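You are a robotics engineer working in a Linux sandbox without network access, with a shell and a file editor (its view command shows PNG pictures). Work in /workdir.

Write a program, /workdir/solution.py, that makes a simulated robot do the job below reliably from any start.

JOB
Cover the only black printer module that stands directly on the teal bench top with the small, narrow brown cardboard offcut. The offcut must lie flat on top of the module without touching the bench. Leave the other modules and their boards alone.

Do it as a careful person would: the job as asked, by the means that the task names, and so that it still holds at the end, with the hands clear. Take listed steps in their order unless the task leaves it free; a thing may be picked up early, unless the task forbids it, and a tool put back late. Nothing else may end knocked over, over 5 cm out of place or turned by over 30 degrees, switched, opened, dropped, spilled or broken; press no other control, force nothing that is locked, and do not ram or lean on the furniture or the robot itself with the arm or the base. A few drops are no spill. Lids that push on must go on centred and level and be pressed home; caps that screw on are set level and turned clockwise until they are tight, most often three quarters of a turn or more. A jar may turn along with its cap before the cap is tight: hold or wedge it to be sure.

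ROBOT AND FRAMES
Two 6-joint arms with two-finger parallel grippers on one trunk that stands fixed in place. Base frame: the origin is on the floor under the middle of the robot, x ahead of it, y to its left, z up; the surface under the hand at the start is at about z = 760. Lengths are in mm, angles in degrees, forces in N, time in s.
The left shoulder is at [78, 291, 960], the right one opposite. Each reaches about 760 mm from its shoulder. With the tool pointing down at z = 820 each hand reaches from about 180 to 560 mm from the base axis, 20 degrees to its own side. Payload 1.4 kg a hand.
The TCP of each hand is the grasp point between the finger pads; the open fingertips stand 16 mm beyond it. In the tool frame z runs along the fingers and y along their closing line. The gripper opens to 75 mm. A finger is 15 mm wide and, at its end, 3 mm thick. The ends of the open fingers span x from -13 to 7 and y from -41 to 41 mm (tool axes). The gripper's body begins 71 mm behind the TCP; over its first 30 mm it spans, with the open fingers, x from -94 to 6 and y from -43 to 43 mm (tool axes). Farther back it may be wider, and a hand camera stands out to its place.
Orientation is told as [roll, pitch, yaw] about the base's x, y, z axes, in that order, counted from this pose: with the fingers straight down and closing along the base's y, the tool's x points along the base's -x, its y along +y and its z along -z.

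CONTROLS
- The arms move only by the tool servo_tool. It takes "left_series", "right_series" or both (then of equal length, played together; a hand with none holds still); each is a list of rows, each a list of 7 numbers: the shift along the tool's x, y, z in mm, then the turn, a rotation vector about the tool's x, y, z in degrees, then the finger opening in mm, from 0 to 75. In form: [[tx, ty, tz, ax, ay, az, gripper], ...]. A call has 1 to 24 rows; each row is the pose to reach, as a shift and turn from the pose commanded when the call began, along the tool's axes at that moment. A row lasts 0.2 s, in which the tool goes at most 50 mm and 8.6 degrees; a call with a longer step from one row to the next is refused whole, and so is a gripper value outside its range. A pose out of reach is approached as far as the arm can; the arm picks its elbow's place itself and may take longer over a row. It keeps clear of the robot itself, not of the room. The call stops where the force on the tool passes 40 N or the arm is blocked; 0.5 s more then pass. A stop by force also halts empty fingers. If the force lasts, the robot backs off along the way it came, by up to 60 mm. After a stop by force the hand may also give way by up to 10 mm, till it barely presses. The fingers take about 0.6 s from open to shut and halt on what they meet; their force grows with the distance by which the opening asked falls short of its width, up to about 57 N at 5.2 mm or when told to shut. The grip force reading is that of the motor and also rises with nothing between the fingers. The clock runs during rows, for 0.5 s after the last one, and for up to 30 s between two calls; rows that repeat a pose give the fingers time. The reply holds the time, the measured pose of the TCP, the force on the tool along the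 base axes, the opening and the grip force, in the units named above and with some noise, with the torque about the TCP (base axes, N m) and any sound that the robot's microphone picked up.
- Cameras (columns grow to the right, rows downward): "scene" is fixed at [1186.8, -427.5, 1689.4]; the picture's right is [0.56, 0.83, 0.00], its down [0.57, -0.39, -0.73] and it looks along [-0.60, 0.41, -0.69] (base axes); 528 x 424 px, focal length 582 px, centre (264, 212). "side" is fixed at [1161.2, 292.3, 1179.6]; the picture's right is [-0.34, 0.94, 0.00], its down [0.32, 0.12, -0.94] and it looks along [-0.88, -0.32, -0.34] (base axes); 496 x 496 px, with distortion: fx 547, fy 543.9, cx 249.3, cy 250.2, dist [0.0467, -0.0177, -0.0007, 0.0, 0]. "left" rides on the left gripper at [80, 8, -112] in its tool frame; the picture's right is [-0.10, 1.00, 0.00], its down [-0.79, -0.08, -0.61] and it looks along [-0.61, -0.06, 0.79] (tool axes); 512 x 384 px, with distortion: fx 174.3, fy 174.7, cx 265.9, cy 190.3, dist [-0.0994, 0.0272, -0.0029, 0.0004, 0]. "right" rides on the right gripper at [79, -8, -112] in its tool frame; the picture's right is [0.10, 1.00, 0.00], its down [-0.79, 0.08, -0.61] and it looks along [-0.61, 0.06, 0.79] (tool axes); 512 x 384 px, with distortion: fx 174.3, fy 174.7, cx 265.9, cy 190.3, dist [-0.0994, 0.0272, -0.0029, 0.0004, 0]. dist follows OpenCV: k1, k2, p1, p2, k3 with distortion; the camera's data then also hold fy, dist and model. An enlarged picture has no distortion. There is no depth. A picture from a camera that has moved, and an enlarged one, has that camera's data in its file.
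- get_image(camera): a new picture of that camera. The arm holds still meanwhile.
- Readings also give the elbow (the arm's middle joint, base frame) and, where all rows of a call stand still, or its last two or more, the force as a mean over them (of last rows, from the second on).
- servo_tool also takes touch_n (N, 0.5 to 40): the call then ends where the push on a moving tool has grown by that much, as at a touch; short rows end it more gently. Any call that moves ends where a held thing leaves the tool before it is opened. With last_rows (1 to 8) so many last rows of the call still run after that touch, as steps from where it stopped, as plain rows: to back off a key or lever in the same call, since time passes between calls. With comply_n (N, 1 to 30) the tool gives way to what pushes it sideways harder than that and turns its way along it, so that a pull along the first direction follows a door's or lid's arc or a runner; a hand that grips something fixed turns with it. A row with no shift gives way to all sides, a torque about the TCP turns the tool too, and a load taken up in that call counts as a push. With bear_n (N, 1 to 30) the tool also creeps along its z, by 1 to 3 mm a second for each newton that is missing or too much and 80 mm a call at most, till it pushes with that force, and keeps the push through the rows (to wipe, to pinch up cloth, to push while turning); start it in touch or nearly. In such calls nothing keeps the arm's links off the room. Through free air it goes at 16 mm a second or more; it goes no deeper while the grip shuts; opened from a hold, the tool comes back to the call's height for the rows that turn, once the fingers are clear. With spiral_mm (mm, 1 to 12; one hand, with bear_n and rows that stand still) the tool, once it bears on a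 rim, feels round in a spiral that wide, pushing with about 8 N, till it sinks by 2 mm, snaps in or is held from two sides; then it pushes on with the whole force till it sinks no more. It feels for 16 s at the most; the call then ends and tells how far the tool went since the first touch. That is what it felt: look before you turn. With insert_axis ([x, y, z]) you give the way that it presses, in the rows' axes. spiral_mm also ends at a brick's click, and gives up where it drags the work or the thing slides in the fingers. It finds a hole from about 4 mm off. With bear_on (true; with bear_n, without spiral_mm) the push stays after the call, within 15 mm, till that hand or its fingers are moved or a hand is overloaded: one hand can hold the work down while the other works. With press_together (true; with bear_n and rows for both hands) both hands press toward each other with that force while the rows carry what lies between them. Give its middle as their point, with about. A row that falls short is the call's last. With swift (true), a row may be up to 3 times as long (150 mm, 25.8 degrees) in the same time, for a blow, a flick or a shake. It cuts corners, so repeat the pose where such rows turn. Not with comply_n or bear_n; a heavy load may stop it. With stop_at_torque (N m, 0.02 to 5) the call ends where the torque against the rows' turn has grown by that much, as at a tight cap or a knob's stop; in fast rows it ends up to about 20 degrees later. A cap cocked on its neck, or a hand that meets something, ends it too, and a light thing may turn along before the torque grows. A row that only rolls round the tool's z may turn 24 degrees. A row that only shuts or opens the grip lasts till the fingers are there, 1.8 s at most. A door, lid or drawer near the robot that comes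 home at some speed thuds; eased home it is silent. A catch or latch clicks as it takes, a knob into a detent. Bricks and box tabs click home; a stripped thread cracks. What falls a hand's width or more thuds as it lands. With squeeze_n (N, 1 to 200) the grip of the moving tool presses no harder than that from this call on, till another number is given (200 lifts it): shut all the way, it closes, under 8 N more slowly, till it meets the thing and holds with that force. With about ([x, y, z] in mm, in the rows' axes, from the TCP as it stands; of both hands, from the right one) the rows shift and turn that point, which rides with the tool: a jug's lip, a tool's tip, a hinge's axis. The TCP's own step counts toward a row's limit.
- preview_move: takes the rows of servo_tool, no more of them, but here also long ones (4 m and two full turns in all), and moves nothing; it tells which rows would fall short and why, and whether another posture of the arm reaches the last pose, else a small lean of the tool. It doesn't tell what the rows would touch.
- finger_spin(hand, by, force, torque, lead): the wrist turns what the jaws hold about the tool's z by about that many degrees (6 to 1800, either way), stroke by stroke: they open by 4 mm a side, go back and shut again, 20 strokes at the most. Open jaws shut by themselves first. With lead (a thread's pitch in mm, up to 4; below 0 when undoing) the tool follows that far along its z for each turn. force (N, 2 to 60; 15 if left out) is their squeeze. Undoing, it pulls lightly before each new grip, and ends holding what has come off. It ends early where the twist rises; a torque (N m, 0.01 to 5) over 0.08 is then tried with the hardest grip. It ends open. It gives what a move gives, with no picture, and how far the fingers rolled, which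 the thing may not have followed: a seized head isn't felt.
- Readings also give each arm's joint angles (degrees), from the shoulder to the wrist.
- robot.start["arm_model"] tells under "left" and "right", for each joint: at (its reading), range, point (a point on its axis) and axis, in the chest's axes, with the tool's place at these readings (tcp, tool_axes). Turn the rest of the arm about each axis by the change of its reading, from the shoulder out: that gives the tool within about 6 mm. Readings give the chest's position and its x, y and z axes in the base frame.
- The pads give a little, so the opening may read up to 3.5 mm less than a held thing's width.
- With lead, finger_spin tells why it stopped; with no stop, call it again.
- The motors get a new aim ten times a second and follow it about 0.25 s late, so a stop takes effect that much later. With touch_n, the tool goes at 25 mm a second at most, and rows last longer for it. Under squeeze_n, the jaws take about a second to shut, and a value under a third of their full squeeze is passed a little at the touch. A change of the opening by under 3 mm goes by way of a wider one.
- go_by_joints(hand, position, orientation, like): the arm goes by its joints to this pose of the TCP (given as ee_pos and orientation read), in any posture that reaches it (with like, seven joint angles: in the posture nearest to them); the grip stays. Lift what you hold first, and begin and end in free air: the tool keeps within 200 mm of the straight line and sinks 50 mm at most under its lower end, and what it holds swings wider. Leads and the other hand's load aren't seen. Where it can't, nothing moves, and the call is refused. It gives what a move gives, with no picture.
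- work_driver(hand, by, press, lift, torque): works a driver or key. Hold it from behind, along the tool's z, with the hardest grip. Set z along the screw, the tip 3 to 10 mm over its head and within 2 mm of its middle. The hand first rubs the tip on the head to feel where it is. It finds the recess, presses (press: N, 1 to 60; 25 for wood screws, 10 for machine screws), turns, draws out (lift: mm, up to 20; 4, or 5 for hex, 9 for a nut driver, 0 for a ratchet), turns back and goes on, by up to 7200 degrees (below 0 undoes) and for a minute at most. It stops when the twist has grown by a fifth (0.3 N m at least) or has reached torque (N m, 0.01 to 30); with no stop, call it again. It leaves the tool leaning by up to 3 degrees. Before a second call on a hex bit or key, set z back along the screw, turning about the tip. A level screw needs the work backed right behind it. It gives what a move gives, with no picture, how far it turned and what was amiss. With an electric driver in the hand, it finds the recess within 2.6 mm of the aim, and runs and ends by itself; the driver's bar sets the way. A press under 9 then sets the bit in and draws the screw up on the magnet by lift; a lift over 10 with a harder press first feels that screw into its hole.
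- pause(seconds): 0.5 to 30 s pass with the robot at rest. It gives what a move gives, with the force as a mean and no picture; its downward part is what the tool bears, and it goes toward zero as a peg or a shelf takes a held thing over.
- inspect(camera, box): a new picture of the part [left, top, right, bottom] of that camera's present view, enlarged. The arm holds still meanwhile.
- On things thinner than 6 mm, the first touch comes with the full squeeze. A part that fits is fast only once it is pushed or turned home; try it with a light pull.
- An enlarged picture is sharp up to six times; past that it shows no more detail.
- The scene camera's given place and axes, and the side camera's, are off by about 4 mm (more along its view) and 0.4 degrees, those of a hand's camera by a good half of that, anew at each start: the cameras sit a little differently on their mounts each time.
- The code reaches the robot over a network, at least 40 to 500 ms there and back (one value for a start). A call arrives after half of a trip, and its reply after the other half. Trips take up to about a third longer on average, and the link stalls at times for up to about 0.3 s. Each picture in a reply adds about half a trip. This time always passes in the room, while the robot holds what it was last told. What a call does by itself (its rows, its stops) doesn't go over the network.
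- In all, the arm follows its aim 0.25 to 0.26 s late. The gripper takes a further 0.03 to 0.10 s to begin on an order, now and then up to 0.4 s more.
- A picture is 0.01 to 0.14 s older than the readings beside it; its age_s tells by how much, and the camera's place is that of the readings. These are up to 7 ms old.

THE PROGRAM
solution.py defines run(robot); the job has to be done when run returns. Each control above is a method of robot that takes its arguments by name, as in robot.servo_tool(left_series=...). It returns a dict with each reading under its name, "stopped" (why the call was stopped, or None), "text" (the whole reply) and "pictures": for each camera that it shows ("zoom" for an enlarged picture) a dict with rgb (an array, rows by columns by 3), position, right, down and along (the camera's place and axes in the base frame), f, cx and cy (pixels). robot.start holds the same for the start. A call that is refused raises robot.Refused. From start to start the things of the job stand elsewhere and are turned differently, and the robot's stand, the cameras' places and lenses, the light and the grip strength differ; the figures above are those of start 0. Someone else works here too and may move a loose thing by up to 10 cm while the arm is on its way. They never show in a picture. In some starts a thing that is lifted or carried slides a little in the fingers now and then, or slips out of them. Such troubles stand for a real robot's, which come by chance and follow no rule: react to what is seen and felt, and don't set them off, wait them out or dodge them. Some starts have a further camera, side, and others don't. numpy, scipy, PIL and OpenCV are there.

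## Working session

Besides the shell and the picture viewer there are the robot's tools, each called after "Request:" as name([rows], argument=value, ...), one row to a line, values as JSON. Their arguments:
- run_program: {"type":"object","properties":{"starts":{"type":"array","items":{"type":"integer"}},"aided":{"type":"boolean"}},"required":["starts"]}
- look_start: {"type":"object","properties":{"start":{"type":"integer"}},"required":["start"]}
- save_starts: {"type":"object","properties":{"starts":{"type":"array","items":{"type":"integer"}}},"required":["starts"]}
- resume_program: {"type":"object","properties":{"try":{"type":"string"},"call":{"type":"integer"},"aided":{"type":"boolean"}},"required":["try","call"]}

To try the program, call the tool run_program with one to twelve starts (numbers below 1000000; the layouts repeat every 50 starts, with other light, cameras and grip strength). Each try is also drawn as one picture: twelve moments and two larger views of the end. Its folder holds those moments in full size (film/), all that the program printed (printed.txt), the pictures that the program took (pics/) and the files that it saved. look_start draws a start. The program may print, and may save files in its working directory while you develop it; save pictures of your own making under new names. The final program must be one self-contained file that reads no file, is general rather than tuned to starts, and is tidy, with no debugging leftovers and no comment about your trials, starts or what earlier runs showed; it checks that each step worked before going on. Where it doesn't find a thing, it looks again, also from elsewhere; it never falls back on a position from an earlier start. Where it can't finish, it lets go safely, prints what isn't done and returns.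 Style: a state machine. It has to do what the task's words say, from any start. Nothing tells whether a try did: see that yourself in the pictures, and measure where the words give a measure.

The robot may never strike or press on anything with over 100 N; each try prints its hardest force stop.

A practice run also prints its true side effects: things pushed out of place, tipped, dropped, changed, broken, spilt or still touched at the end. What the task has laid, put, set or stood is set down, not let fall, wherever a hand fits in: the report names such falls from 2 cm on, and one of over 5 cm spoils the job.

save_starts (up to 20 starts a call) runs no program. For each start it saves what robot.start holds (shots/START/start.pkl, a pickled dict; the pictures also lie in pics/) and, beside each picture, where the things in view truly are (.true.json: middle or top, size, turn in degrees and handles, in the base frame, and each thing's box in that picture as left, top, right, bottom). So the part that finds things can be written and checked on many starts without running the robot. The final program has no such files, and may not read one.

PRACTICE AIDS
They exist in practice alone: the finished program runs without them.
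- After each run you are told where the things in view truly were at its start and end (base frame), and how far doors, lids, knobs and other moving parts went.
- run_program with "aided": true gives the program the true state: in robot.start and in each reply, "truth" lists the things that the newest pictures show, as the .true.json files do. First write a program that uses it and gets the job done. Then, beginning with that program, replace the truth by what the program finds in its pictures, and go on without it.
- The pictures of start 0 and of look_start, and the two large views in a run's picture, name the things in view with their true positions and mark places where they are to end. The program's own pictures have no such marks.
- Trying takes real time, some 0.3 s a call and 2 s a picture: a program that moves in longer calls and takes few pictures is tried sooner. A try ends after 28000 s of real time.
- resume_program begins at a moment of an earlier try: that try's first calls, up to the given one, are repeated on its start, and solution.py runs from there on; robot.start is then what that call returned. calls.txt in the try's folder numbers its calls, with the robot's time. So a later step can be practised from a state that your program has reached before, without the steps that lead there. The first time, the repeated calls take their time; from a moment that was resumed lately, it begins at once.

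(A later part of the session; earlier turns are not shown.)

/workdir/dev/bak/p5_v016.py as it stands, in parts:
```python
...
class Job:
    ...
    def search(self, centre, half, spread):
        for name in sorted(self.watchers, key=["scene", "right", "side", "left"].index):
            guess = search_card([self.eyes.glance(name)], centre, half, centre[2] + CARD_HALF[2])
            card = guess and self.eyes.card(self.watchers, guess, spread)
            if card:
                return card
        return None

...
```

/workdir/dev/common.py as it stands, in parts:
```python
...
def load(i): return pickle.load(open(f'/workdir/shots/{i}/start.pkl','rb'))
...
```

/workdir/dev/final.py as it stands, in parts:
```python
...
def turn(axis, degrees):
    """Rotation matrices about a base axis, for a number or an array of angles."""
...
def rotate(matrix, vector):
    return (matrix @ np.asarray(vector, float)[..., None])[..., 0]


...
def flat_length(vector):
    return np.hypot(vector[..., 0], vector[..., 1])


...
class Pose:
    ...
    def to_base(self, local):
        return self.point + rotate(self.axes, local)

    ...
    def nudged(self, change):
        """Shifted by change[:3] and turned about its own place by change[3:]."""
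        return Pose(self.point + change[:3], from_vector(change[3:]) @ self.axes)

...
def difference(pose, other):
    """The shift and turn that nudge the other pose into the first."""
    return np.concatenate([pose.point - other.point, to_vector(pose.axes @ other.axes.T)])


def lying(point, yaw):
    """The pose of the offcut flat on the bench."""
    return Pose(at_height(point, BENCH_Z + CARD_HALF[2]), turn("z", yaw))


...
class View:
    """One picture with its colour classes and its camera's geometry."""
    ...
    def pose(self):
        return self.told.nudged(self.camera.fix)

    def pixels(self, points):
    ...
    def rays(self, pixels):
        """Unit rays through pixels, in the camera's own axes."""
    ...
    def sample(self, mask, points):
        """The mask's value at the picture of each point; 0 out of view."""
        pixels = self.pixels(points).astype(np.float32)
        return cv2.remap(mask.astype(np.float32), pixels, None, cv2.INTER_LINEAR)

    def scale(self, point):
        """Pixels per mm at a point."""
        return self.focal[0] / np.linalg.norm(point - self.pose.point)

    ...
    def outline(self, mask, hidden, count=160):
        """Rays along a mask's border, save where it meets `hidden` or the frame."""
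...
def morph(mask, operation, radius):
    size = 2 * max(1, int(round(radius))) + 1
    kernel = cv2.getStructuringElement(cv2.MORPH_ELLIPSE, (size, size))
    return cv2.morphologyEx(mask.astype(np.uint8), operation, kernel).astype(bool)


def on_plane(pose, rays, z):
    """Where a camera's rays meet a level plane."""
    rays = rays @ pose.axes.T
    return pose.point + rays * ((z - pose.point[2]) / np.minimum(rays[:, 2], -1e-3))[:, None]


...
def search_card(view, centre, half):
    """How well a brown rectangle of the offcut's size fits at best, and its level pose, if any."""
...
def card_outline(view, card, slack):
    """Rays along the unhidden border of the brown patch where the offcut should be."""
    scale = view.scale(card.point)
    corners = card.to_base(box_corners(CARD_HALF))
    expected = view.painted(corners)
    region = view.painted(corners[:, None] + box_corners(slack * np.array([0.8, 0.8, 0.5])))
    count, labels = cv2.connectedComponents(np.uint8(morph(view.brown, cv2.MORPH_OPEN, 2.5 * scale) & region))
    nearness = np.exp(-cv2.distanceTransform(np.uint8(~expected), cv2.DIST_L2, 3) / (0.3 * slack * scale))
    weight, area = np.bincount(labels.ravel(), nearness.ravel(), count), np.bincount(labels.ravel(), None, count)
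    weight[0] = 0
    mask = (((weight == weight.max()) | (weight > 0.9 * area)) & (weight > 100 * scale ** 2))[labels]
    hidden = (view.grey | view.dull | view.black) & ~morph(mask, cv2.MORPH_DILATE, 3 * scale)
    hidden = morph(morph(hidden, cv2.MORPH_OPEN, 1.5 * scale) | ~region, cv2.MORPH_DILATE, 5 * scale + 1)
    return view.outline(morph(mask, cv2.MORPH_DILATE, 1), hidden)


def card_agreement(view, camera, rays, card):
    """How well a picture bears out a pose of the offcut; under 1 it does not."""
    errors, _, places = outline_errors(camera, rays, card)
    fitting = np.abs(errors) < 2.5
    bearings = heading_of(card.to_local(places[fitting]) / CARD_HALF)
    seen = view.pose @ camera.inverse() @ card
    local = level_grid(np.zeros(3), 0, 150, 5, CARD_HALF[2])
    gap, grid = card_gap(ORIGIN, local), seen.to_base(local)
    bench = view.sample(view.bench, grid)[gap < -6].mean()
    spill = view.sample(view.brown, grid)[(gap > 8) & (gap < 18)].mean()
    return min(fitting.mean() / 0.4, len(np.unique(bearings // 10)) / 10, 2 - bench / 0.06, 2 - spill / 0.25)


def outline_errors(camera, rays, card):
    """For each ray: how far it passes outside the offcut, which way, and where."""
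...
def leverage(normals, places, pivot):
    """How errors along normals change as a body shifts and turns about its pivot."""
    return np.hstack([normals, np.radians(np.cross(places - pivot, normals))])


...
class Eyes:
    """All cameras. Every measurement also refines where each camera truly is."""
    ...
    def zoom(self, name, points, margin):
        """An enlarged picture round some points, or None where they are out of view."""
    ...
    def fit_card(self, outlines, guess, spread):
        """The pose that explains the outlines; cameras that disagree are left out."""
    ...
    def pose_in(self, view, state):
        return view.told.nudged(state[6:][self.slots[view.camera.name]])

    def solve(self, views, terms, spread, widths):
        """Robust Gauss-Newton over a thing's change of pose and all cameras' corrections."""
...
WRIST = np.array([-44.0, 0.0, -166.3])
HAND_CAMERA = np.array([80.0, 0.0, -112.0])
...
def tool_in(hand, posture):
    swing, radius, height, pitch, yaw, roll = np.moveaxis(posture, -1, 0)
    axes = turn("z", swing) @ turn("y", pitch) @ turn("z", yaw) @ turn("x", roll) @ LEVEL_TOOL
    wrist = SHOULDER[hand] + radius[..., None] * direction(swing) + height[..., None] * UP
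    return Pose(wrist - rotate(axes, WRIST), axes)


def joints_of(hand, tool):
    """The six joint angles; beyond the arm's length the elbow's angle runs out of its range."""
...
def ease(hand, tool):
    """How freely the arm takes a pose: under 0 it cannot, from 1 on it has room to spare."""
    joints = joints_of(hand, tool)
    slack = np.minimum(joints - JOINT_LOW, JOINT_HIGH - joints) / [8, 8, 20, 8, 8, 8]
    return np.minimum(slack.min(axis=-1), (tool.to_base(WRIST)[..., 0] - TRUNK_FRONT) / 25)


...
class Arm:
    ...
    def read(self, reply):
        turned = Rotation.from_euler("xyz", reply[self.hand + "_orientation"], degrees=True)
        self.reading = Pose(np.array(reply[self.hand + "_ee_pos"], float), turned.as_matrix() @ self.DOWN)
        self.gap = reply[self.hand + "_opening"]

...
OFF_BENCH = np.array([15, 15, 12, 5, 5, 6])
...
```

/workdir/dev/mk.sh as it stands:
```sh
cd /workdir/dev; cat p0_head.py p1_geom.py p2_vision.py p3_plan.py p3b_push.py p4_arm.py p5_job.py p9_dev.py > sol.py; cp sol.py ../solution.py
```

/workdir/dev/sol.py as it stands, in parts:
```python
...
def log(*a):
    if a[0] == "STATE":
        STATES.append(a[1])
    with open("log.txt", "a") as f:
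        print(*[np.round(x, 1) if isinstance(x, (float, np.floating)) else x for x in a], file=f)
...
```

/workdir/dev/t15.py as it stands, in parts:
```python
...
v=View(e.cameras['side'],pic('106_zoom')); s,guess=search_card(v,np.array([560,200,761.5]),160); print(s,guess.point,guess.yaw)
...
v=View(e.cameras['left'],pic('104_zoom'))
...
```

```bash
cd /workdir/dev && python3 mkfinal.py install; cat > t16.py <<'EOF'
import pickle,re,glob,collections
exec(open('/workdir/dev/final.py').read())
np.set_printoptions(precision=1,suppress=True,linewidth=200)
D=pickle.load(open(glob.glob('/workdir/runs/032_*/prev.pkl')[0],'rb'))
why=collections.Counter(); rows=[]
for post,text in D:
    m=re.search(r'\(row (\d+): (.*?); short by ([\d.]+) mm and ([\d.]+)',text)
    if not m: why['ok']+=1; continue
    k=int(m[1])-1; why[m[2][:30]]+=1
    t=tool_in('left',post[k]); j=joints_of('left',t)
    rows.append((m[2][:14],k,float(m[3]),post[k],j,t.to_base(WRIST),float(ease('left',t))))
print(why)
for r in sorted([r for r in rows if 'joint' not in r[0]],key=lambda r:r[3][0]): print(r[0],r[1],r[2],r[3],r[4],r[5],round(r[6],2))
print([ (round(r[4][3],1),r[2]) for r in rows if 'joint 4' in r[0]][:25])
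EOF
python3 t16.py | cut -c1-190 | head -110
```

```text
unused: ['_', '__getitem__', '__init__', '__matmul__', 'carry', 'lay', 'pinch', 'plan', 'survey', 'touch_down', 'verify']
undefined: ['trouble']
suspect: [] lines 1417
Counter({'joint 4 at its end (1 is at th': 89, "the arm would meet the robot's": 87, 'ok': 44})
the arm would  2 158.0 [-85.  500.  -79.7   3.6  15.4 -93. ] [ 85.   64.6  87.5 -58.5 105.4  93. ] [ 103.7 -198.1  880.3] -3.85
the arm would  2 186.0 [-84.6 500.  -67.6   8.1  18.8 -87.8] [ 84.6  61.7  88.4 -51.9 108.8  87.8] [ 107.1 -197.8  892.4] -3.72
the arm would  2 167.0 [ -84.4  500.  -115.7    0.9   18.3   87.3] [ 84.4  71.5  84.2 -64.7 108.3 -87.3] [ 109.2 -197.6  844.3] -3.63
the arm would  2 113.0 [-84.2 500.  -68.7   8.6  17.5  91.3] [ 84.2  61.8  88.3 -51.5 107.5 -91.3] [ 110.4 -197.4  891.3] -3.58
the arm would  2 169.0 [-84.2 500.  -53.3   6.   -7.7 -88.8] [ 84.2  59.8  89.  -52.8  82.3  88.8] [ 110.9 -197.4  906.7] -3.56
the arm would  2 183.0 [ -84.1  500.  -143.1    3.5   21.7  -87.5] [ 84.1  75.9  81.3 -63.7 111.7  87.5] [ 111.1 -197.4  816.9] -3.55
the arm would  2 120.0 [-83.8 500.  -86.7   2.3  57.1  85.3] [ 83.8  66.   86.9 -60.7 147.1 -85.3] [ 113.7 -197.1  873.3] -3.45
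the arm would  2 197.0 [-83.2 500.  -75.1   2.6   9.2 -86.5] [ 83.2  64.   87.8 -59.1  99.2  86.5] [ 119.3 -196.5  884.9] -3.23
the arm would  2 156.0 [ -83.2  500.  -148.2    8.    17.7   91.4] [ 83.2  75.9  81.2 -59.  107.7 -91.4] [ 119.6 -196.4  811.8] -3.22
the arm would  2 188.0 [ -82.4  500.  -138.8   11.3  -40.5   94.2] [ 82.4  73.4  82.6 -54.7  49.5 -94.2] [ 126.5 -195.6  821.2] -2.94
the arm would  2 146.0 [ -80.2  500.  -131.7    6.9  -12.7   95.9] [ 80.2  73.1  83.1 -59.2  77.3 -95.9] [ 145.  -192.7  828.3] -2.2
the arm would  2 169.0 [ -80.1  500.  -113.8    3.9    8.5  -88.2] [ 80.1  70.4  84.7 -61.2  98.5  88.2] [ 146.  -192.6  846.2] -2.16
the arm would  2 101.0 [-80.  500.  -92.9   2.   36.9 -95.7] [ 80.   67.2  86.4 -61.6 126.9  95.7] [ 146.6 -192.5  867.1] -2.14
the arm would  2 129.0 [-79.7 500.  -46.8  11.3 -28.6  84.1] [ 79.7  57.9  89.1 -45.7  61.4 -84.1] [ 149.3 -192.   913.2] -2.03
the arm would  2 61.0 [-79.3 500.  -65.5  10.3  46.8 -89.9] [ 79.3  61.   88.4 -49.1 136.8  89.9] [ 152.7 -191.3  894.5] -1.89
the arm would  2 173.0 [ -77.4  500.  -131.6    9.7   -5.9  -85.5] [ 77.4  72.5  83.3 -56.1  84.1  85.5] [ 169.2 -187.9  828.4] -1.23
the arm would  2 100.0 [-76.9 500.  -81.8   3.3 -13.8 -93.9] [ 76.9  65.   87.3 -59.1  76.2  93.9] [ 173.2 -187.   878.2] -1.07
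the arm would  2 122.0 [-76.8 500.  -50.    9.8 -43.7 -85.6] [ 76.8  58.6  89.1 -47.9  46.3  85.6] [ 174.2 -186.8  910. ] -1.03
the arm would  2 101.0 [-76.7 500.  -67.    3.4 -37.1  94.4] [ 76.7  62.5  88.3 -57.4  52.9 -94.4] [ 174.8 -186.6  893. ] -1.01
the arm would  2 191.0 [ -76.6  500.  -130.    10.4  -21.3  -90.2] [ 76.6  72.   83.5 -55.1  68.7  90.2] [ 176.2 -186.3  830. ] -0.95
the arm would  2 75.0 [ -75.4  500.  -127.1    8.8    8.2   94.8] [ 75.4  71.8  83.7 -56.8  98.2 -94.8] [ 185.9 -183.9  832.9] -0.56
the arm would  2 86.0 [ -75.2  500.  -104.2    9.6  -32.3   84.6] [ 75.2  67.6  85.9 -54.   57.7 -84.6] [ 187.5 -183.5  855.8] -0.5
the arm would  2 58.0 [ -75.   500.  -134.5    5.4   42.2  -88.2] [ 75.   73.9  82.6 -61.1 132.2  88.2] [ 189.2 -183.   825.5] -0.43
the arm would  2 26.0 [-74.3 500.  -71.9   4.3  49.8 -87. ] [ 74.3  63.1  88.  -56.9 139.8  87. ] [ 194.9 -181.4  888.1] -0.2
the arm would  2 57.0 [ -74.1  500.  -111.6   10.9    7.4   90.9] [ 74.1  68.6  85.3 -53.   97.4 -90.9] [ 196.6 -181.   848.4] -0.13
the arm would  2 62.0 [ -73.9  500.  -112.1    9.    -7.3   91.1] [ 73.9  69.1  85.2 -55.3  82.7 -91.1] [ 198.8 -180.3  847.9] -0.05
the arm would  2 40.0 [-73.6 500.  -48.5   6.5 -24.   89.1] [ 73.6  58.9  89.2 -51.6  66.  -89.1] [ 201.3 -179.6  911.5] 0.05
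the arm would  2 48.0 [ -73.5  500.  -112.6    0.8   27.1   85.1] [ 73.5  70.9  84.5 -64.7 117.1 -85.1] [ 202.2 -179.4  847.4] 0.09
the arm would  2 14.0 [-73.4 500.  -64.    1.   -8.9  88.8] [ 73.4  62.5  88.3 -59.8  81.1 -88.8] [ 203.2 -179.1  896. ] 0.13
the arm would  2 119.0 [ -73.2  500.  -101.6   11.9  -58.1  -91.5] [ 73.2  66.7  86.2 -51.   31.9  91.5] [ 204.4 -178.7  858.4] 0.18
the arm would  10 12.0 [-73.1 428.  -35.    9.6  -2.2  93.8] [ 73.1  46.  112.6 -59.   87.8 -93.8] [ 184.4 -109.5  925. ] -0.63
the arm would  2 74.0 [-72.4 500.  -94.    6.3 -49.3  95.8] [ 72.4  66.5  86.6 -56.8  40.7 -95.8] [ 211.3 -176.5  866. ] 0.45
the arm would  20 9.0 [-72.1 338.  -39.5   2.4   7.4 -88.8] [ 72.1  39.4 136.7 -83.7  97.4  88.8] [164.  -21.6 920.5] -1.44
the arm would  2 44.0 [ -72.   500.  -106.6    6.1  -36.6   93.4] [ 72.   68.7  85.6 -58.1  53.4 -93.4] [ 214.1 -175.7  853.4] 0.57
the arm would  2 88.0 [-71.9 500.  -38.4   1.1 -59.4  87.9] [ 71.9  58.4  89.5 -56.7  30.6 -87.9] [ 215.7 -175.1  921.6] 0.63
the arm would  2 76.0 [-71.5 500.  -82.6   0.2 -46.6 -94.1] [ 71.5  65.8  87.  -62.7  43.4  94.1] [ 218.3 -174.3  877.4] 0.73
the arm would  2 147.0 [-71.4 500.  -80.5   6.  -37.5 -85.4] [ 71.4  64.2  87.6 -55.8  52.5  85.4] [ 219.8 -173.8  879.5] 0.79
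the arm would  2 21.0 [ -71.2  500.  -147.4    1.5   49.1  -91.2] [ 71.2  77.2  80.4 -66.2 139.1  91.2] [ 221.1 -173.3  812.6] 0.84
the arm would  2 31.0 [ -70.9  500.  -154.9    6.6  -37.    84.8] [ 70.9  77.5  80.2 -61.   53.  -84.8] [ 223.7 -172.4  805.1] 0.95
the arm would  2 32.0 [-69.3 500.  -45.1   2.7 -45.1  87.5] [ 69.3  59.1  89.3 -55.7  44.9 -87.5] [ 236.8 -167.7  914.9] 1.47
the arm would  3 4.0 [-69.3 491.  -56.5  10.1 -13.5 -86.2] [ 69.3  58.2  92.  -50.1  76.5  86.2] [ 233.8 -159.2  903.5] 1.35
the arm would  5 11.0 [ -68.3  473.  -123.6    6.7   35.4  -90.7] [ 68.3  68.1  93.4 -64.8 125.4  90.7] [ 234.7 -139.5  836.4] 1.39
the arm would  2 9.0 [-67.3 500.  -88.6   7.8 -36.  -95.6] [ 67.3  65.3  87.1 -54.6  54.   95.6] [ 252.6 -161.4  871.4] 2.11
the arm would  18 9.0 [-67.2 356.  -38.4   0.3 -37.8 -93.1] [ 67.2  41.3 132.1 -83.1  52.2  93.1] [197.9 -28.2 921.6] -0.08
the arm would  19 7.0 [-67.2 347.  -62.9   5.2  57.9 -90.9] [ 67.2  44.9 133.5 -83.1 147.9  90.9] [194.6 -19.8 897.1] -0.22
the arm would  15 10.0 [-67.  383.  -69.7   6.5  -7.2 -88.1] [ 67.   48.8 123.9 -76.1  82.8  88.1] [209.7 -52.5 890.3] 0.39
the arm would  20 10.0 [-66.7 338.  -39.9   5.  -13.7 -88.7] [ 66.7  38.7 136.8 -80.4  76.3  88.7] [193.8 -10.4 920.1] -0.25
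the arm would  1 33.0 [-66.5 493.3 -70.1   8.1 -13.9 -87.1] [ 66.5  61.1  90.6 -53.6  76.1  87.1] [ 256.7 -152.4  889.9] 2.27
the arm would  1 52.0 [ -65.8  493.3 -108.7    9.   -12.   -86.5] [ 65.8  67.5  87.9 -56.5  78.   86.5] [ 262.3 -150.   851.3] 2.49
the arm would  11 6.0 [-65.8 419.  -84.6   4.3  28.3 -88.9] [ 65.8  55.6 113.  -74.3 118.3  88.9] [231.9 -82.1 875.4] 1.28
the arm would  2 7.0 [-65.8 500.  -87.5   1.7 -58.4  89.2] [ 65.8  66.3  86.8 -61.4  31.6 -89.2] [ 265.2 -155.9  872.5] 1.71
the arm would  10 3.0 [ -64.9  428.  -128.6   10.4   45.8   90.1] [ 64.9  63.7 107.1 -70.4 135.8 -90.1] [241.4 -87.7 831.4] 1.66
the arm would  1 42.0 [ -64.9  493.3 -113.1    2.7  -13.3  -88.5] [ 64.9  69.6  87.1 -64.   76.7  88.5] [ 269.3 -146.7  846.9] 2.75
the arm would  12 10.0 [-64.8 410.  -99.4  10.7  52.1  88.3] [ 64.8  56.2 114.7 -70.3 142.1 -88.3] [234.3 -71.1 860.6] 1.37
the arm would  20 8.0 [-64.7 338.  -62.9   3.4  32.1 -95.8] [ 64.7  44.9 135.6 -87.1 122.1  95.8] [204.4  -5.6 897.1] -0.13
the arm would  19 7.0 [-64.7 347.  -68.4  10.8 -19.   86.9] [ 64.7  44.6 133.3 -77.   71.  -86.9] [208.4 -13.7 891.6] 0.34
the arm would  11 4.0 [ -64.2  419.  -139.7    8.1  -36.6   90.9] [ 64.2  65.8 108.3 -76.   53.4 -90.9] [242.2 -77.3 820.3] 1.25
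the arm would  12 9.0 [ -64.   410.  -144.1   11.9   50.3  -92.5] [ 64.   65.1 110.6 -73.8 140.3  92.5] [239.5 -68.6 815.9] 1.52
the arm would  1 50.0 [ -63.8  493.3 -126.3    6.4  -25.3  -93.4] [ 63.8  71.2  86.1 -60.9  64.7  93.4] [ 277.8 -142.6  833.7] 2.57
the arm would  12 3.0 [ -63.7  410.  -141.3    8.1  -16.5   88. ] [ 63.7  65.5 110.6 -78.   73.5 -88. ] [241.8 -67.5 818.7] 1.0
the arm would  4 12.0 [ -63.4  482.  -131.8    8.7   -2.9  -94.2] [ 63.4  70.3  89.7 -61.3  87.1  94.2] [ 275.6 -131.1  828.2] 2.47
the arm would  2 7.0 [ -63.3  500.  -110.2   10.4   -7.4  -85.4] [ 63.3  68.5  85.4 -53.5  82.6  85.4] [ 284.9 -146.6  849.8] 2.77
the arm would  3 9.0 [ -63.1  491.  -119.     9.9   -5.5  -84.6] [ 63.1  68.9  87.9 -56.9  84.5  84.6] [ 282.1 -137.9  841. ] 2.89
the arm would  13 10.0 [ -62.9  401.  -165.     5.8   13.   -94.9] [ 62.9  70.6 109.8 -84.6 103.   94.9] [242.6 -57.  795. ] 0.18
the arm would  13 5.0 [ -62.9  401.  -124.1    6.5   13.5   91.3] [ 62.9  61.7 114.8 -79.9 103.5 -91.3] [242.8 -56.9 835.9] 0.76
the arm would  18 8.0 [-62.8 356.  -76.5  11.2  22.2 -91.6] [ 62.8  47.  130.6 -76.3 112.2  91.6] [223.  -16.5 883.5] 0.92
the arm would  19 11.0 [-62.6 347.  -30.7   3.8 -38.1  94.6] [ 62.6  37.6 134.7 -78.6  51.9 -94.6] [219.6  -8.1 929.3] 0.78
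the arm would  14 7.0 [ -62.6  392.  -106.9   11.6    7.5   87.1] [ 62.6  56.1 119.1 -73.6  97.5 -87.1] [240.3 -48.1 853.1] 1.55
the arm would  2 27.0 [ -62.   500.  -163.4   11.2  -31.3  -92.8] [ 62.   78.1  79.4 -56.4  58.7  92.8] [ 294.7 -141.5  796.6] 2.47
the arm would  16 7.0 [-61.8 374.  -88.3   6.   15.2 -95.1] [ 61.8  52.3 125.  -81.3 105.2  95.1] [236.7 -29.6 871.7] 0.59
the arm would  17 12.0 [-61.5 365.  -87.1   6.3 -17.4  91.6] [ 61.5  51.4 127.4 -82.5  72.6 -91.6] [234.  -20.9 872.9] 0.44
the arm would  2 12.0 [ -61.2  500.  -113.6    2.9  -24.7  -91. ] [ 61.2  70.6  84.6 -62.3  65.3  91. ] [ 300.8 -138.2  846.4] 2.73
the arm would  7 5.0 [ -60.8  455.  -136.5    4.9   -7.3  -84.1] [ 60.8  69.   97.7 -71.8  82.7  84.1] [281.9 -97.2 823.5] 1.78
the arm would  5 11.0 [ -60.7  473.  -101.1    2.6  -17.3  -93.3] [ 60.7  64.9  95.2 -67.4  72.7  93.3] [ 291.8 -112.3  858.9] 2.32
the arm would  15 10.0 [-60.5 383.  -69.4   2.8 -42.7 -87. ] [ 60.5  49.7 123.7 -80.6  47.3  87. ] [248.8 -33.2 890.6] 0.67
the arm would  16 4.0 [ -60.2  374.  -107.     5.9   57.2   93.3] [ 60.2  56.5 123.4 -84.1 147.2 -93.3] [245.6 -24.7 853. ] 0.24
the arm would  17 12.0 [ -60.2  365.  -121.1   11.9   33.7   89.8] [ 60.2  57.6 124.8 -80.5 123.7 -89.8] [241.5 -16.7 838.9] 0.69
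the arm would  19 6.0 [-60.1 347.  -88.6  11.8  -8.6  94.1] [ 60.1  49.1 132.1 -79.4  81.4 -94.1] [232.9  -0.9 871.4] 0.83
the arm would  21 6.0 [-58.1 329.  -82.1   8.3  10.3  92.8] [ 58.1  47.7 136.8 -86.2 100.3 -92.8] [233.9  20.7 877.9] -0.03
the arm would  13 11.0 [ -57.6  401.  -113.9    1.4   -8.8  -88.5] [ 57.6  60.9 115.2 -84.7  81.2  88.5] [274.6 -38.7 846.1] 0.16
the arm would  23 5.0 [-57.4 311.  -81.3  11.9  53.9  89.5] [ 57.4  45.7 141.3 -85.  143.9 -89.5] [227.7  38.1 878.7] 0.12
the arm would  9 7.0 [ -55.9  437.  -110.1    3.7  -32.2  -88.2] [ 55.9  62.5 105.7 -74.5  57.8  88.2] [305.1 -61.8 849.9] 1.44
the arm would  12 7.0 [ -52.9  410.  -101.2    9.9  -39.2  -85.8] [ 52.9  56.8 114.6 -71.5  50.8  85.8] [307.4 -26.9 858.8] 1.82
the arm would  15 4.0 [ -52.2  383.  -153.5    5.4  -25.1  -89.7] [ 52.2  67.4 116.  -87.9  64.9  89.7] [294.8  -2.6 806.5] -0.24
the arm would  19 10.0 [-51.5 347.  -95.2  10.7 -16.  -85.9] [ 51.5  51.1 131.5 -81.9  74.   85.9] [276.2  28.6 864.8] 0.51
the arm would  17 8.0 [ -46.9  365.  -149.4    8.   -59.2  -93.8] [ 46.9  65.1 121.3 -88.4  30.8  93.8] [309.4  33.5 810.6] -0.3
the arm would  19 4.0 [ -43.3  347.  -118.4    6.7  -57.4  -89.2] [ 43.3  57.8 129.1 -90.2  32.6  89.2] [312.6  62.1 841.6] -0.52
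[(np.float64(-91.1), 9.0), (np.float64(-91.2), 9.0), (np.float64(-91.7), 11.0), (np.float64(-90.1), 7.0), (np.float64(-91.3), 10.0), (np.float64(-91.4), 10.0), (np.float64(-89.5), 6.0), (np.
```

```bash
cd /workdir/dev && cat > t17.py <<'EOF'
import pickle,re,glob,collections
exec(open('/workdir/dev/final.py').read())
np.set_printoptions(precision=0,suppress=True,linewidth=200)
D=pickle.load(open(glob.glob('/workdir/runs/032_*/prev.pkl')[0],'rb'))
B=[];OK=[]
for post,text in D:
    m=re.search(r'\(row (\d+): (.*?); short by ([\d.]+) mm and ([\d.]+)',text)
    k=int(m[1])-1 if m else 24
    OK+=list(post[2:k])
    if m and 'body' in m[2] and float(m[3])<=12:
        p=post[k].copy(); 
        if k>2: p[1]+=float(m[3])
        B.append(p)
B=np.array(B);OK=np.array(OK)
def pts(P):
    t=tool_in('left',P); w=t.to_base(WRIST)
    back=w-74*rotate(turn('z',P[:,0])@turn('y',P[:,3]),[1,0,0])
    return w,back,t.to_base(HAND_CAMERA),t.to_base([-94,0,-85])
w,b,c,g=pts(B)
for i in np.argsort(c[:,0]-w[:,0]): print(B[i],w[i],b[i],c[i],g[i])
w,b,c,g=pts(OK)
for lo,hi in ((790,840),(840,880),(880,910),(910,940)):
    s=(w[:,2]>lo)&(w[:,2]<hi); print(lo,hi,w[s,0].min(),b[s,0].min(),c[s,0].min(),g[s,0].min())
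EOF
python3 t17.py
```

```text
[-67. 365. -38.   0. -38. -93.] [201. -36. 922.] [173.  32. 922.] [ 68. -57. 929.] [ 229. -128.  918.]
[-60. 393. -69.   3. -43. -87.] [254. -42. 891.] [217.  22. 894.] [121. -66. 886.] [ 284. -133.  889.]
[ -47.  373. -149.    8.  -59.  -94.] [315.  28. 811.] [265.  81. 821.] [182.   8. 830.] [339. -63. 795.]
[-67. 500. -89.   8. -36. -96.] [ 253. -161.  871.] [224. -94. 881.] [ 121. -187.  887.] [ 282. -251.  854.]
[ -43.  351. -118.    7.  -57.  -89.] [316.  59. 842.] [262. 110. 850.] [184.  29. 849.] [349. -29. 832.]
[ -53.  417. -101.   10.  -39.  -86.] [312. -32. 859.] [268.  26. 871.] [185. -81. 856.] [ 358. -115.  846.]
[ -56.  444. -110.    4.  -32.  -88.] [309. -68. 850.] [268.  -6. 855.] [ 187. -126.  847.] [ 362. -147.  845.]
[ -61.  500. -114.    3.  -25.  -91.] [ 301. -138.  846.] [265. -73. 850.] [ 181. -201.  849.] [ 356. -216.  841.]
[-69. 495. -56.  10. -13. -86.] [ 235. -163.  904.] [209. -95. 916.] [ 119. -231.  891.] [ 295. -237.  891.]
[-67. 348. -40.   5. -14. -89.] [198. -20. 920.] [169.  48. 927.] [ 84. -94. 915.] [261. -91. 913.]
[ -61.  484. -101.    3.  -17.  -93.] [ 297. -122.  859.] [261. -57. 862.] [ 188. -201.  865.] [ 363. -191.  852.]
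[ -52.  387. -153.    5.  -25.  -90.] [297.  -6. 807.] [252.  52. 813.] [188. -86. 806.] [364. -74. 798.]
[-67. 393. -70.   7.  -7. -88.] [214. -62. 890.] [185.   6. 899.] [ 109. -147.  882.] [ 284. -126.  882.]
[ -63.  500. -110.   10.   -7.  -85.] [ 285. -147.  850.] [252. -82. 863.] [ 185. -237.  833.] [ 359. -206.  838.]
[ -63.  500. -119.   10.   -5.  -85.] [ 286. -146.  841.] [253. -81. 854.] [ 190. -239.  822.] [ 362. -203.  831.]
[ -61.  460. -136.    5.   -7.  -84.] [ 284. -102.  824.] [248. -37. 830.] [ 190. -197.  807.] [ 361. -159.  821.]
[-51. 357. -95.  11. -16. -86.] [282.  21. 865.] [237.  78. 878.] [188. -75. 853.] [359. -34. 851.]
[ -58.  412. -114.    1.   -9.  -89.] [281. -48. 846.] [241.  14. 848.] [ 189. -147.  842.] [ 359. -103.  845.]
[ -63.  494. -132.    9.   -3.  -94.] [ 281. -142.  828.] [248. -76. 839.] [ 190. -242.  830.] [ 359. -195.  812.]
[-72. 347. -40.   2.   7. -89.] [167. -30. 920.] [144.  40. 924.] [  78. -132.  915.] [247. -82. 918.]
[ -63.  411. -165.    6.   13.  -95.] [247. -66. 795.] [214.  -0. 802.] [ 188. -188.  797.] [337. -95. 784.]
[-62. 381. -88.   6.  15. -95.] [240. -36. 872.] [205.  29. 880.] [ 188. -161.  874.] [332. -60. 860.]
[-63. 364. -77.  11.  22. -92.] [227. -24. 883.] [193.  41. 898.] [ 187. -152.  868.] [320. -37. 871.]
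[-66. 425. -85.   4.  28. -89.] [234. -88. 875.] [204. -20. 881.] [ 202. -219.  865.] [329. -97. 873.]
[ -68.  484. -124.    7.   35.  -91.] [ 239. -150.  836.] [212. -81. 845.] [ 217. -283.  824.] [ 334. -152.  831.]
[-65. 346. -63.   3.  32. -96.] [208. -13. 897.] [176.  54. 902.] [ 187. -147.  903.] [303. -14. 890.]
[ -64.  419. -144.   12.   50.  -93.] [243. -77. 816.] [212. -12. 831.] [ 266. -208.  794.] [334. -47. 811.]
[-67. 354. -63.   5.  58. -91.] [197. -26. 897.] [169.  42. 904.] [ 231. -157.  887.] [286.  10. 896.]
[ -60.  378. -107.    6.   57.   93.] [248. -28. 853.] [211.  36. 861.] [309.  92. 868.] [326. -82. 841.]
[-57. 316. -81.  12.  54.  90.] [230.  34. 879.] [191.  95. 894.] [293. 153. 892.] [308. -19. 861.]
[-66. 500. -87.   2. -58.  89.] [ 265. -156.  873.] [235. -88. 875.] [ 337. -270.  867.] [ 178. -195.  873.]
[-65. 420. -99.  11.  52.  88.] [239. -80. 861.] [208. -14. 874.] [319.  28. 869.] [ 306. -146.  845.]
[ -65.  431. -129.   10.   46.   90.] [243. -90. 831.] [212. -24. 845.] [335.   8. 841.] [ 302. -163.  815.]
[ -60.  377. -121.   12.   34.   90.] [247. -27. 839.] [211.  36. 854.] [352.  59. 843.] [ 297. -106.  819.]
[ -64.  423. -140.    8.  -37.   91.] [244. -81. 820.] [212. -15. 831.] [ 355. -157.  806.] [ 179. -151.  815.]
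[-63. 358. -31.   4. -38.  95.] [225. -18. 929.] [191.  48. 934.] [336. -95. 931.] [160. -88. 923.]
[-65. 354. -68.  11. -19.  87.] [211. -20. 892.] [180.  46. 906.] [339. -58. 868.] [ 170. -106.  883.]
[-58. 335. -82.   8.  10.  93.] [237.  16. 878.] [198.  78. 889.] [366.  58. 879.] [254. -77. 863.]
[ -63.  406. -124.    7.   13.   91.] [245. -61. 836.] [212.   4. 844.] [375. -22. 836.] [ 260. -155.  824.]
[ -64.  413. -141.    8.  -16.   88.] [243. -70. 819.] [211.  -5. 829.] [ 374. -101.  802.] [ 208. -158.  811.]
[ -63.  399. -107.   12.    7.   87.] [243. -54. 853.] [210.  10. 868.] [375. -26. 839.] [ 248. -148.  838.]
[-62. 377. -87.   6. -17.  92.] [240. -31. 873.] [205.  33. 881.] [372. -61. 867.] [ 206. -120.  865.]
[-73. 440. -35.  10.  -2.  94.] [ 188. -121.  925.] [167. -51. 937.] [ 321. -143.  923.] [ 160. -211.  909.]
[-60. 353. -89.  12.  -9.  94.] [236.  -6. 871.] [200.  57. 887.] [371. -12. 865.] [218. -98. 853.]
790 840 238.03991156150366 209.9683299847797 182.95790527682684 181.58566822218705
840 880 232.59415931154064 193.5454400588303 186.681164589511 190.26032826832557
880 910 171.8248392501646 145.55103554441786 108.5495637838591 171.34291793551347
910 940 166.78919112813816 144.0356090610313 67.74929840169727 158.77087750186865
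```

```bash
cd /workdir/dev; python3 - <<'EOF'
import cv2,numpy as np,glob,json
im=cv2.imread('/workdir/runs/026_start46/pics/104_zoom.png')[...,::-1]
s=cv2.GaussianBlur(im.astype(np.float32)/255,(0,0),0.7); h=cv2.cvtColor(s,cv2.COLOR_RGB2HSV)
for x in range(130,250,10): print(x,im[180,x],h[180,x].round(2))
# all register pictures of earlier runs
import re
n=0
for d in sorted(glob.glob('/workdir/runs/02[1-7]_*')):
    n+=len(glob.glob(d+'/pics/*_zoom.png'))
print(n)
print(open('/workdir/runs/026_start46/pics/104_zoom.json').read()[:600])
EOF
cat t13.py | head -30; cat t14.py | head -30; du -sh /workdir/runs; nproc
```

```text
130 [254 251 253] [3.0985e+02 1.0000e-02 1.0000e+00]
140 [194 173 171] [6.11 0.12 0.76]
150 [187 167 163] [9.05 0.13 0.73]
160 [172 153 149] [8.79 0.13 0.67]
170 [166 148 143] [11.8   0.14  0.65]
180 [171 147 136] [18.29  0.2   0.67]
190 [166 140 126] [20.74  0.24  0.65]
200 [157 130 119] [17.57  0.24  0.62]
210 [154 127 116] [17.59  0.24  0.6 ]
220 [145 123 114] [17.01  0.23  0.52]
230 [18 41 50] [197.29   0.63   0.2 ]
240 [22 48 59] [197.48   0.62   0.23]
5922
{"position": [299.9, 332.7, 868.8], "right": [-0.1144, 0.2029, -0.9725], "down": [0.0423, 0.9791, 0.1993], "along": [0.9926, -0.0184, -0.1205], "f": 255.5, "cx": 124.7, "cy": 302.0, "age_s": 0.025}
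import json, sys, glob, re, os, time
exec(open('/workdir/dev/final.py').read())
np.set_printoptions(precision=2, suppress=True, linewidth=200)
for d in sorted(glob.glob('/workdir/runs/01[5-9]_*')+glob.glob('/workdir/runs/02*')):
    L=open(d+'/log.txt').read()
    m=re.search(r'card \[(.*?)\].*? err \[(.*?)\]',L); true=np.array(m[1].split(),float)-np.array(m[2].split(),float)
    res=[]
    for n in ('scene','side','right','left'):
        fs=[f for f in sorted(glob.glob(f'{d}/pics/*_{n}.json')) if not f.endswith(f'000_{n}.json')]
        if not fs: continue
        j=json.load(open(fs[0])); j['rgb']=cv2.imread(fs[0][:-4]+'png')[...,::-1]
        t=time.process_time(); s,g=search_card(View(Camera(n,np.zeros(6)),j),BENCH_MIDDLE,450); t=time.process_time()-t
        res.append((n,round(float(s),2),g and round(float(flat_length(g.point-true)))))
    best=max([r for r in res if r[0] in('scene','side')],key=lambda r:r[1])
    print(os.path.basename(d),' '.join(f'{n[:2]}:{s}/{e}' for n,s,e in res),'BAD' if best[2] is None or best[2]>20 else '')
print(t)
import json, sys, glob, random, pickle, os
from multiprocessing import Pool
exec(open('/workdir/dev/final.py').read())
cv2.setNumThreads(1)
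class R: start={'pictures':dict.fromkeys(['scene','side','right','left'])}
def one(f):
    j=json.load(open(f)); j['rgb']=cv2.imread(f[:-4]+'png')[...,::-1]
    p=np.array(j['position'])
    if np.hypot(*(p[:2]-[200,-385]))<30: n='right'
    elif p[0]>800 or p[2]>1300: n='scene'
    else: return None
    e=Eyes(R); v=View(e.cameras[n],j)
    c=on_plane(v.pose,v.rays([v.size/2]),762)[0]
    s,g=search_card(v,c,120)
    if g is None: return None
    r=card_outline(v,g,60)
    if len(r)<30: return None
    def terms(change, poses):
        card = g.nudged(change); errors, normals, places = outline_errors(poses[0], r, card)
        yield errors, normals, places, -leverage(normals, places, card.point)
    st,_,_=e.solve([v],terms,OFF_BENCH,np.geomspace(50,1.5,24)); card=g.nudged(st[:6]); camera=e.pose_in(v,st)
    errors,_,places=outline_errors(camera,r,card); fit=np.abs(errors)<2.5
    bins=len(np.unique(heading_of(card.to_local(places[fit])/CARD_HALF)//10))
    seen=v.pose@camera.inverse()@card; local=level_grid(np.zeros(3),0,150,5,1.5); gap,grid=card_gap(ORIGIN,local),seen.to_base(local)
    val=cv2.GaussianBlur(v.rgb.astype(np.float32)/255,(0,0),.7).max(-1); level=np.median(val[v.teal]) if v.teal.any() else .55
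    b=[v.sample(m,grid)[gap<-6].mean() for m in (v.teal,v.teal&~v.black,v.teal&~v.black&~v.dull,v.teal&(val>.6*level))]
    return f,fit.mean(),bins,*b,v.sample(v.brown,grid)[(gap>8)&(gap<18)].mean()
fs=sorted(glob.glob('/workdir/runs/02[0-3]*/pics/*zoom.json')); random.seed(1); fs=random.sample(fs,900)+['/workdir/runs/023_start208/pics/12%d_zoom.json'%k for k in (0,1)]
with Pool(min(8,os.cpu_count())) as p: res=[r for r in p.map(one,fs,8) if r]
pickle.dump(res,open('t14.pkl','wb'))
4.2G	/workdir/runs
2
```

```bash
cd /workdir/dev && cat > t18.py <<'EOF'
import json, sys, glob, random, pickle, os
from multiprocessing import Pool
exec(open('/workdir/dev/final.py').read())
cv2.setNumThreads(1)
class R: start={'pictures':dict.fromkeys(['scene','side','right','left'])}
def contrast(v,s=1.5):
    b=cv2.GaussianBlur(v.rgb.astype(np.float32)/255,(0,0),s)
    gy,gx=np.gradient(b,axis=(0,1))
    return cv2.dilate(np.sqrt((gx**2+gy**2).sum(-1)),np.ones((3,3),np.uint8))
def one(f):
    j=json.load(open(f)); j['rgb']=cv2.imread(f[:-4]+'png')[...,::-1]
    p=np.array(j['position'])
    n='scene' if p[0]>800 or p[2]>1300 else 'right'
    e=Eyes(R); v=View(e.cameras[n],j)
    c=on_plane(v.pose,v.rays([v.size/2]),762)[0]
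    if flat_length(c-p)>1500: return None
    s,g=search_card(v,c,120)
    if g is None: return None
    r=card_outline(v,g,60)
    if len(r)<30: return None
    def terms(change, poses):
        card = g.nudged(change); errors, normals, places = outline_errors(poses[0], r, card)
        yield errors, normals, places, -leverage(normals, places, card.point)
    st,_,_=e.solve([v],terms,OFF_BENCH,np.geomspace(50,1.5,24)); card=g.nudged(st[:6]); camera=e.pose_in(v,st)
    errors,_,places=outline_errors(camera,r,card)
    px=np.round(v.pixels(v.pose.to_base(r*100))).astype(int); px=np.clip(px,0,v.size-1)
    return f,errors,contrast(v)[px[:,1],px[:,0]],v.scale(card.point),p
fs=sorted(glob.glob('/workdir/runs/02[1-7]*/pics/*zoom.json')); random.seed(1); fs=random.sample(fs,1000)+['/workdir/runs/026_start46/pics/104_zoom.json']
with Pool(2) as p: res=[r for r in p.map(one,fs,8) if r]
pickle.dump(res,open('t18.pkl','wb'))
good=[r for r in res if (np.abs(r[1])<2.5).mean()>0.5]
E=np.concatenate([r[1] for r in good]); C=np.concatenate([r[2] for r in good])
print(len(res),len(good)); np.set_printoptions(precision=3,suppress=True)
print('fit',np.percentile(C[np.abs(E)<2.5],[0.1,0.5,1,2,5,25,50])); print('inside',(E<-5).mean(),np.percentile(C[E<-5],[5,25,50,75,95]))
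r=res[-1]; print(r[0],np.percentile(r[2],[5,10,25,40,50,75]))
for t in (0.008,0.012,0.016,0.02):
    lost=np.array([(r[2][np.abs(r[1])<2.5]<t).mean() for r in good]); print(t,np.percentile(lost,[50,90,99,100]),(C[E<-5]<t).mean(),(res[-1][2]<t).mean(),good[lost.argmax()][0])
EOF
time OMP_NUM_THREADS=1 python3 t18.py
```

```text
823 821
fit [0.03  0.039 0.044 0.05  0.06  0.078 0.091]
inside 0.007437721264087823 [0.031 0.076 0.094 0.123 0.179]
/workdir/runs/026_start46/pics/104_zoom.json [0.005 0.006 0.008 0.011 0.054 0.119]
0.008 [0.    0.    0.    0.173] 0.026200873362445413 0.24671052631578946 /workdir/runs/026_start46/pics/104_zoom.json
0.012 [0.    0.    0.    0.237] 0.04192139737991266 0.40789473684210525 /workdir/runs/026_start46/pics/104_zoom.json
0.016 [0.    0.    0.    0.256] 0.0445414847161572 0.45394736842105265 /workdir/runs/026_start46/pics/104_zoom.json
0.02 [0.    0.    0.    0.256] 0.045414847161572056 0.46710526315789475 /workdir/runs/026_start46/pics/104_zoom.json
real	4m55.387s
user	9m2.307s
sys	0m23.077s
```

```bash
cd /workdir/dev && mkdir -p bak/src_a && cp p[0-9]*.py bak/src_a/ && python3 - <<'EOF'
import re
def sub(f,a,b,n=1):
    s=open(f).read(); assert s.count(a)==n,(f,a,s.count(a)); open(f,'w').write(s.replace(a,b))
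V='p2_vision.py'
sub(V,'''    def scale(self, point):''','''    def sharp(self):
        """The mask of true edges, which the soft borders of glare are not."""
        slopes = np.gradient(cv2.GaussianBlur(self.rgb.astype(np.float32) / 255, (0, 0), 1.5), axis=(0, 1))
        return morph(np.sum(np.square(slopes), axis=(0, 3)) > 0.02 ** 2, cv2.MORPH_DILATE, 1)

    def scale(self, point):''')
sub(V,'''    return view.outline(morph(mask, cv2.MORPH_DILATE, 1), hidden)''','''    return view.outline(morph(mask, cv2.MORPH_DILATE, 1), hidden | ~view.sharp())''')
sub(V,'''    """How well a picture bears out a pose of the offcut; under 1 it does not."""
''','''    """How well a picture bears out a pose of the offcut and of its camera; under 1 it does not."""
    shift, swing = np.linalg.norm(difference(camera, view.told).reshape(2, 3), axis=1)
''')
sub(V,'''    return min(fitting.mean() / 0.4, len(np.unique(bearings // 10)) / 10, 2 - bench / 0.06, 2 - spill / 0.25)''',
'''    return min(fitting.mean() / 0.4, len(np.unique(bearings // 10)) / 10, 2 - bench / 0.06, 2 - spill / 0.25,
               2 - shift / 40, 2 - swing / 12)''')
EOF
python3 mkfinal.py; OMP_NUM_THREADS=1 python3 t15.py
cat > t19.py <<'EOF'
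import json, sys, glob, re, os
from multiprocessing import Pool
import importlib.util
def mod(p):
    s=importlib.util.spec_from_file_location(os.path.basename(p)[:-3],p); m=importlib.util.module_from_spec(s); sys.modules[s.name]=m; s.loader.exec_module(m); return m
A=mod('/workdir/dev/bak/final_a.py'); N=mod('/workdir/dev/final.py')
import numpy as np, cv2
cv2.setNumThreads(1); np.set_printoptions(precision=1, suppress=True, linewidth=200)
class R: start={'pictures':dict.fromkeys(['scene','side','right','left'])}
def one(d):
    L=open(d+'/log.txt').read().split('\n'); regs=[]; st=''; last=None
    for l in L:
        if l.startswith('STATE'): st=l[6:]
        m=re.match(r'   card \[(.*?)\] \S+ (\(.*?\)|None) err',l)
        if m and m[2]!='None': last=(np.array(m[1].split(),float),eval(m[2])[2]+135)
        if l.startswith('   register'): regs.append([st,None])
        elif m and regs and regs[-1][1] is None: regs[-1][1]=last
    fs=[]
    for f in sorted(glob.glob(d+'/pics/*_left.json')+glob.glob(d+'/pics/*_right.json')):
        if os.path.basename(f)[:3]!='000' and json.load(open(f))['position'][2]<1080: fs.append(f)
    if len(fs)!=len(regs): return [(d,'mismatch',len(fs),len(regs))]
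    out=[]
    for f,(st,c) in zip(fs,regs):
        if c is None: continue
        k=int(os.path.basename(f)[:3])+1; z=glob.glob(f'{d}/pics/{k:03d}_*.json')[0]
        j=json.load(open(z)); j['rgb']=cv2.imread(z[:-4]+'png')[...,::-1]; r=[]
        for M in (A,N):
            e=M.Eyes(R); card=M.lying(*c); v=M.View(e.cameras['left'],j)
            rays=M.card_outline(v,card,16.5+0.12*np.linalg.norm(card.point-v.pose.point))
            ok=len(rays)>=30 and e.fit_card([(v,rays)],card,M.AS_SEEN)
            r.append(e.cameras['left'].fix if ok else None)
        out.append((z[14:],st,*r))
    return out
ds=[d for d in sorted(glob.glob('/workdir/runs/01[89]_*')+glob.glob('/workdir/runs/02[1-7]_*')) if os.path.exists(d+'/log.txt')]
with Pool(2) as p: res=sum(p.map(one,ds),[])
n=0
for r in res:
    if r[1]=='mismatch': print(r); continue
    n+=1
    if r[2] is None or r[3] is None or np.abs(r[2]-r[3])[3:].max()>0.7 or np.linalg.norm(r[3][3:])>7.5: print(*r)
print(n)
EOF
time OMP_NUM_THREADS=1 python3 t19.py
```

```text
unused: ['_', '__getitem__', '__init__', '__matmul__', 'carry', 'lay', 'pinch', 'plan', 'survey', 'touch_down', 'verify']
undefined: ['trouble']
suspect: [] lines 1424
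0.98592585 [570.  215.  761.5] 125.00000000000001
   scene 179 fit 1.0 bins 16 merit 1.6
   side 192 fit 1.0 bins 36 merit 1.95
   right 188 fit 1.0 bins 36 merit 1.72
[572.01 212.93 761.5 ] 125.8993838016478 {'scene': array([-0.07,  1.88,  1.34,  0.17,  0.12, -0.23]), 'side': array([ 1.77,  0.31, -0.59, -0.15,  0.  ,  0.05]), 'right': array([-7.35, -8.15, -3.04,  1.23, -1.44,  0.73]), 'left': array([0., 0., 0., 0., 0., 0.])}
   left 159 fit 0.99 bins 15 merit 1.5
[572.01 212.93 761.5 ] [ 0.17 -0.43 -1.61 -2.51  1.06 -0.3 ] [5.04 7.04 6.64 0.51 1.04 0.71]multiprocessing.pool.RemoteTraceback: 
"""
Traceback (most recent call last):
  File "/workdir/dev/t19.py", line 25, in one
    k=int(os.path.basename(f)[:3])+1; z=glob.glob(f'{d}/pics/{k:03d}_*.json')[0]
                                        ~~~~~~~~~~~~~~~~~~~~~~~~~~~~~~~~~~~~~^^^
IndexError: list index out of range
"""

The above exception was the direct cause of the following exception:

Traceback (most recent call last):
  File "/workdir/dev/t19.py", line 35, in <module>
    with Pool(2) as p: res=sum(p.map(one,ds),[])
                               ~~~~~^^^^^^^^
IndexError: list index out of range

real	0m1.686s
user	0m0.914s
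sys	0m0.241s
```

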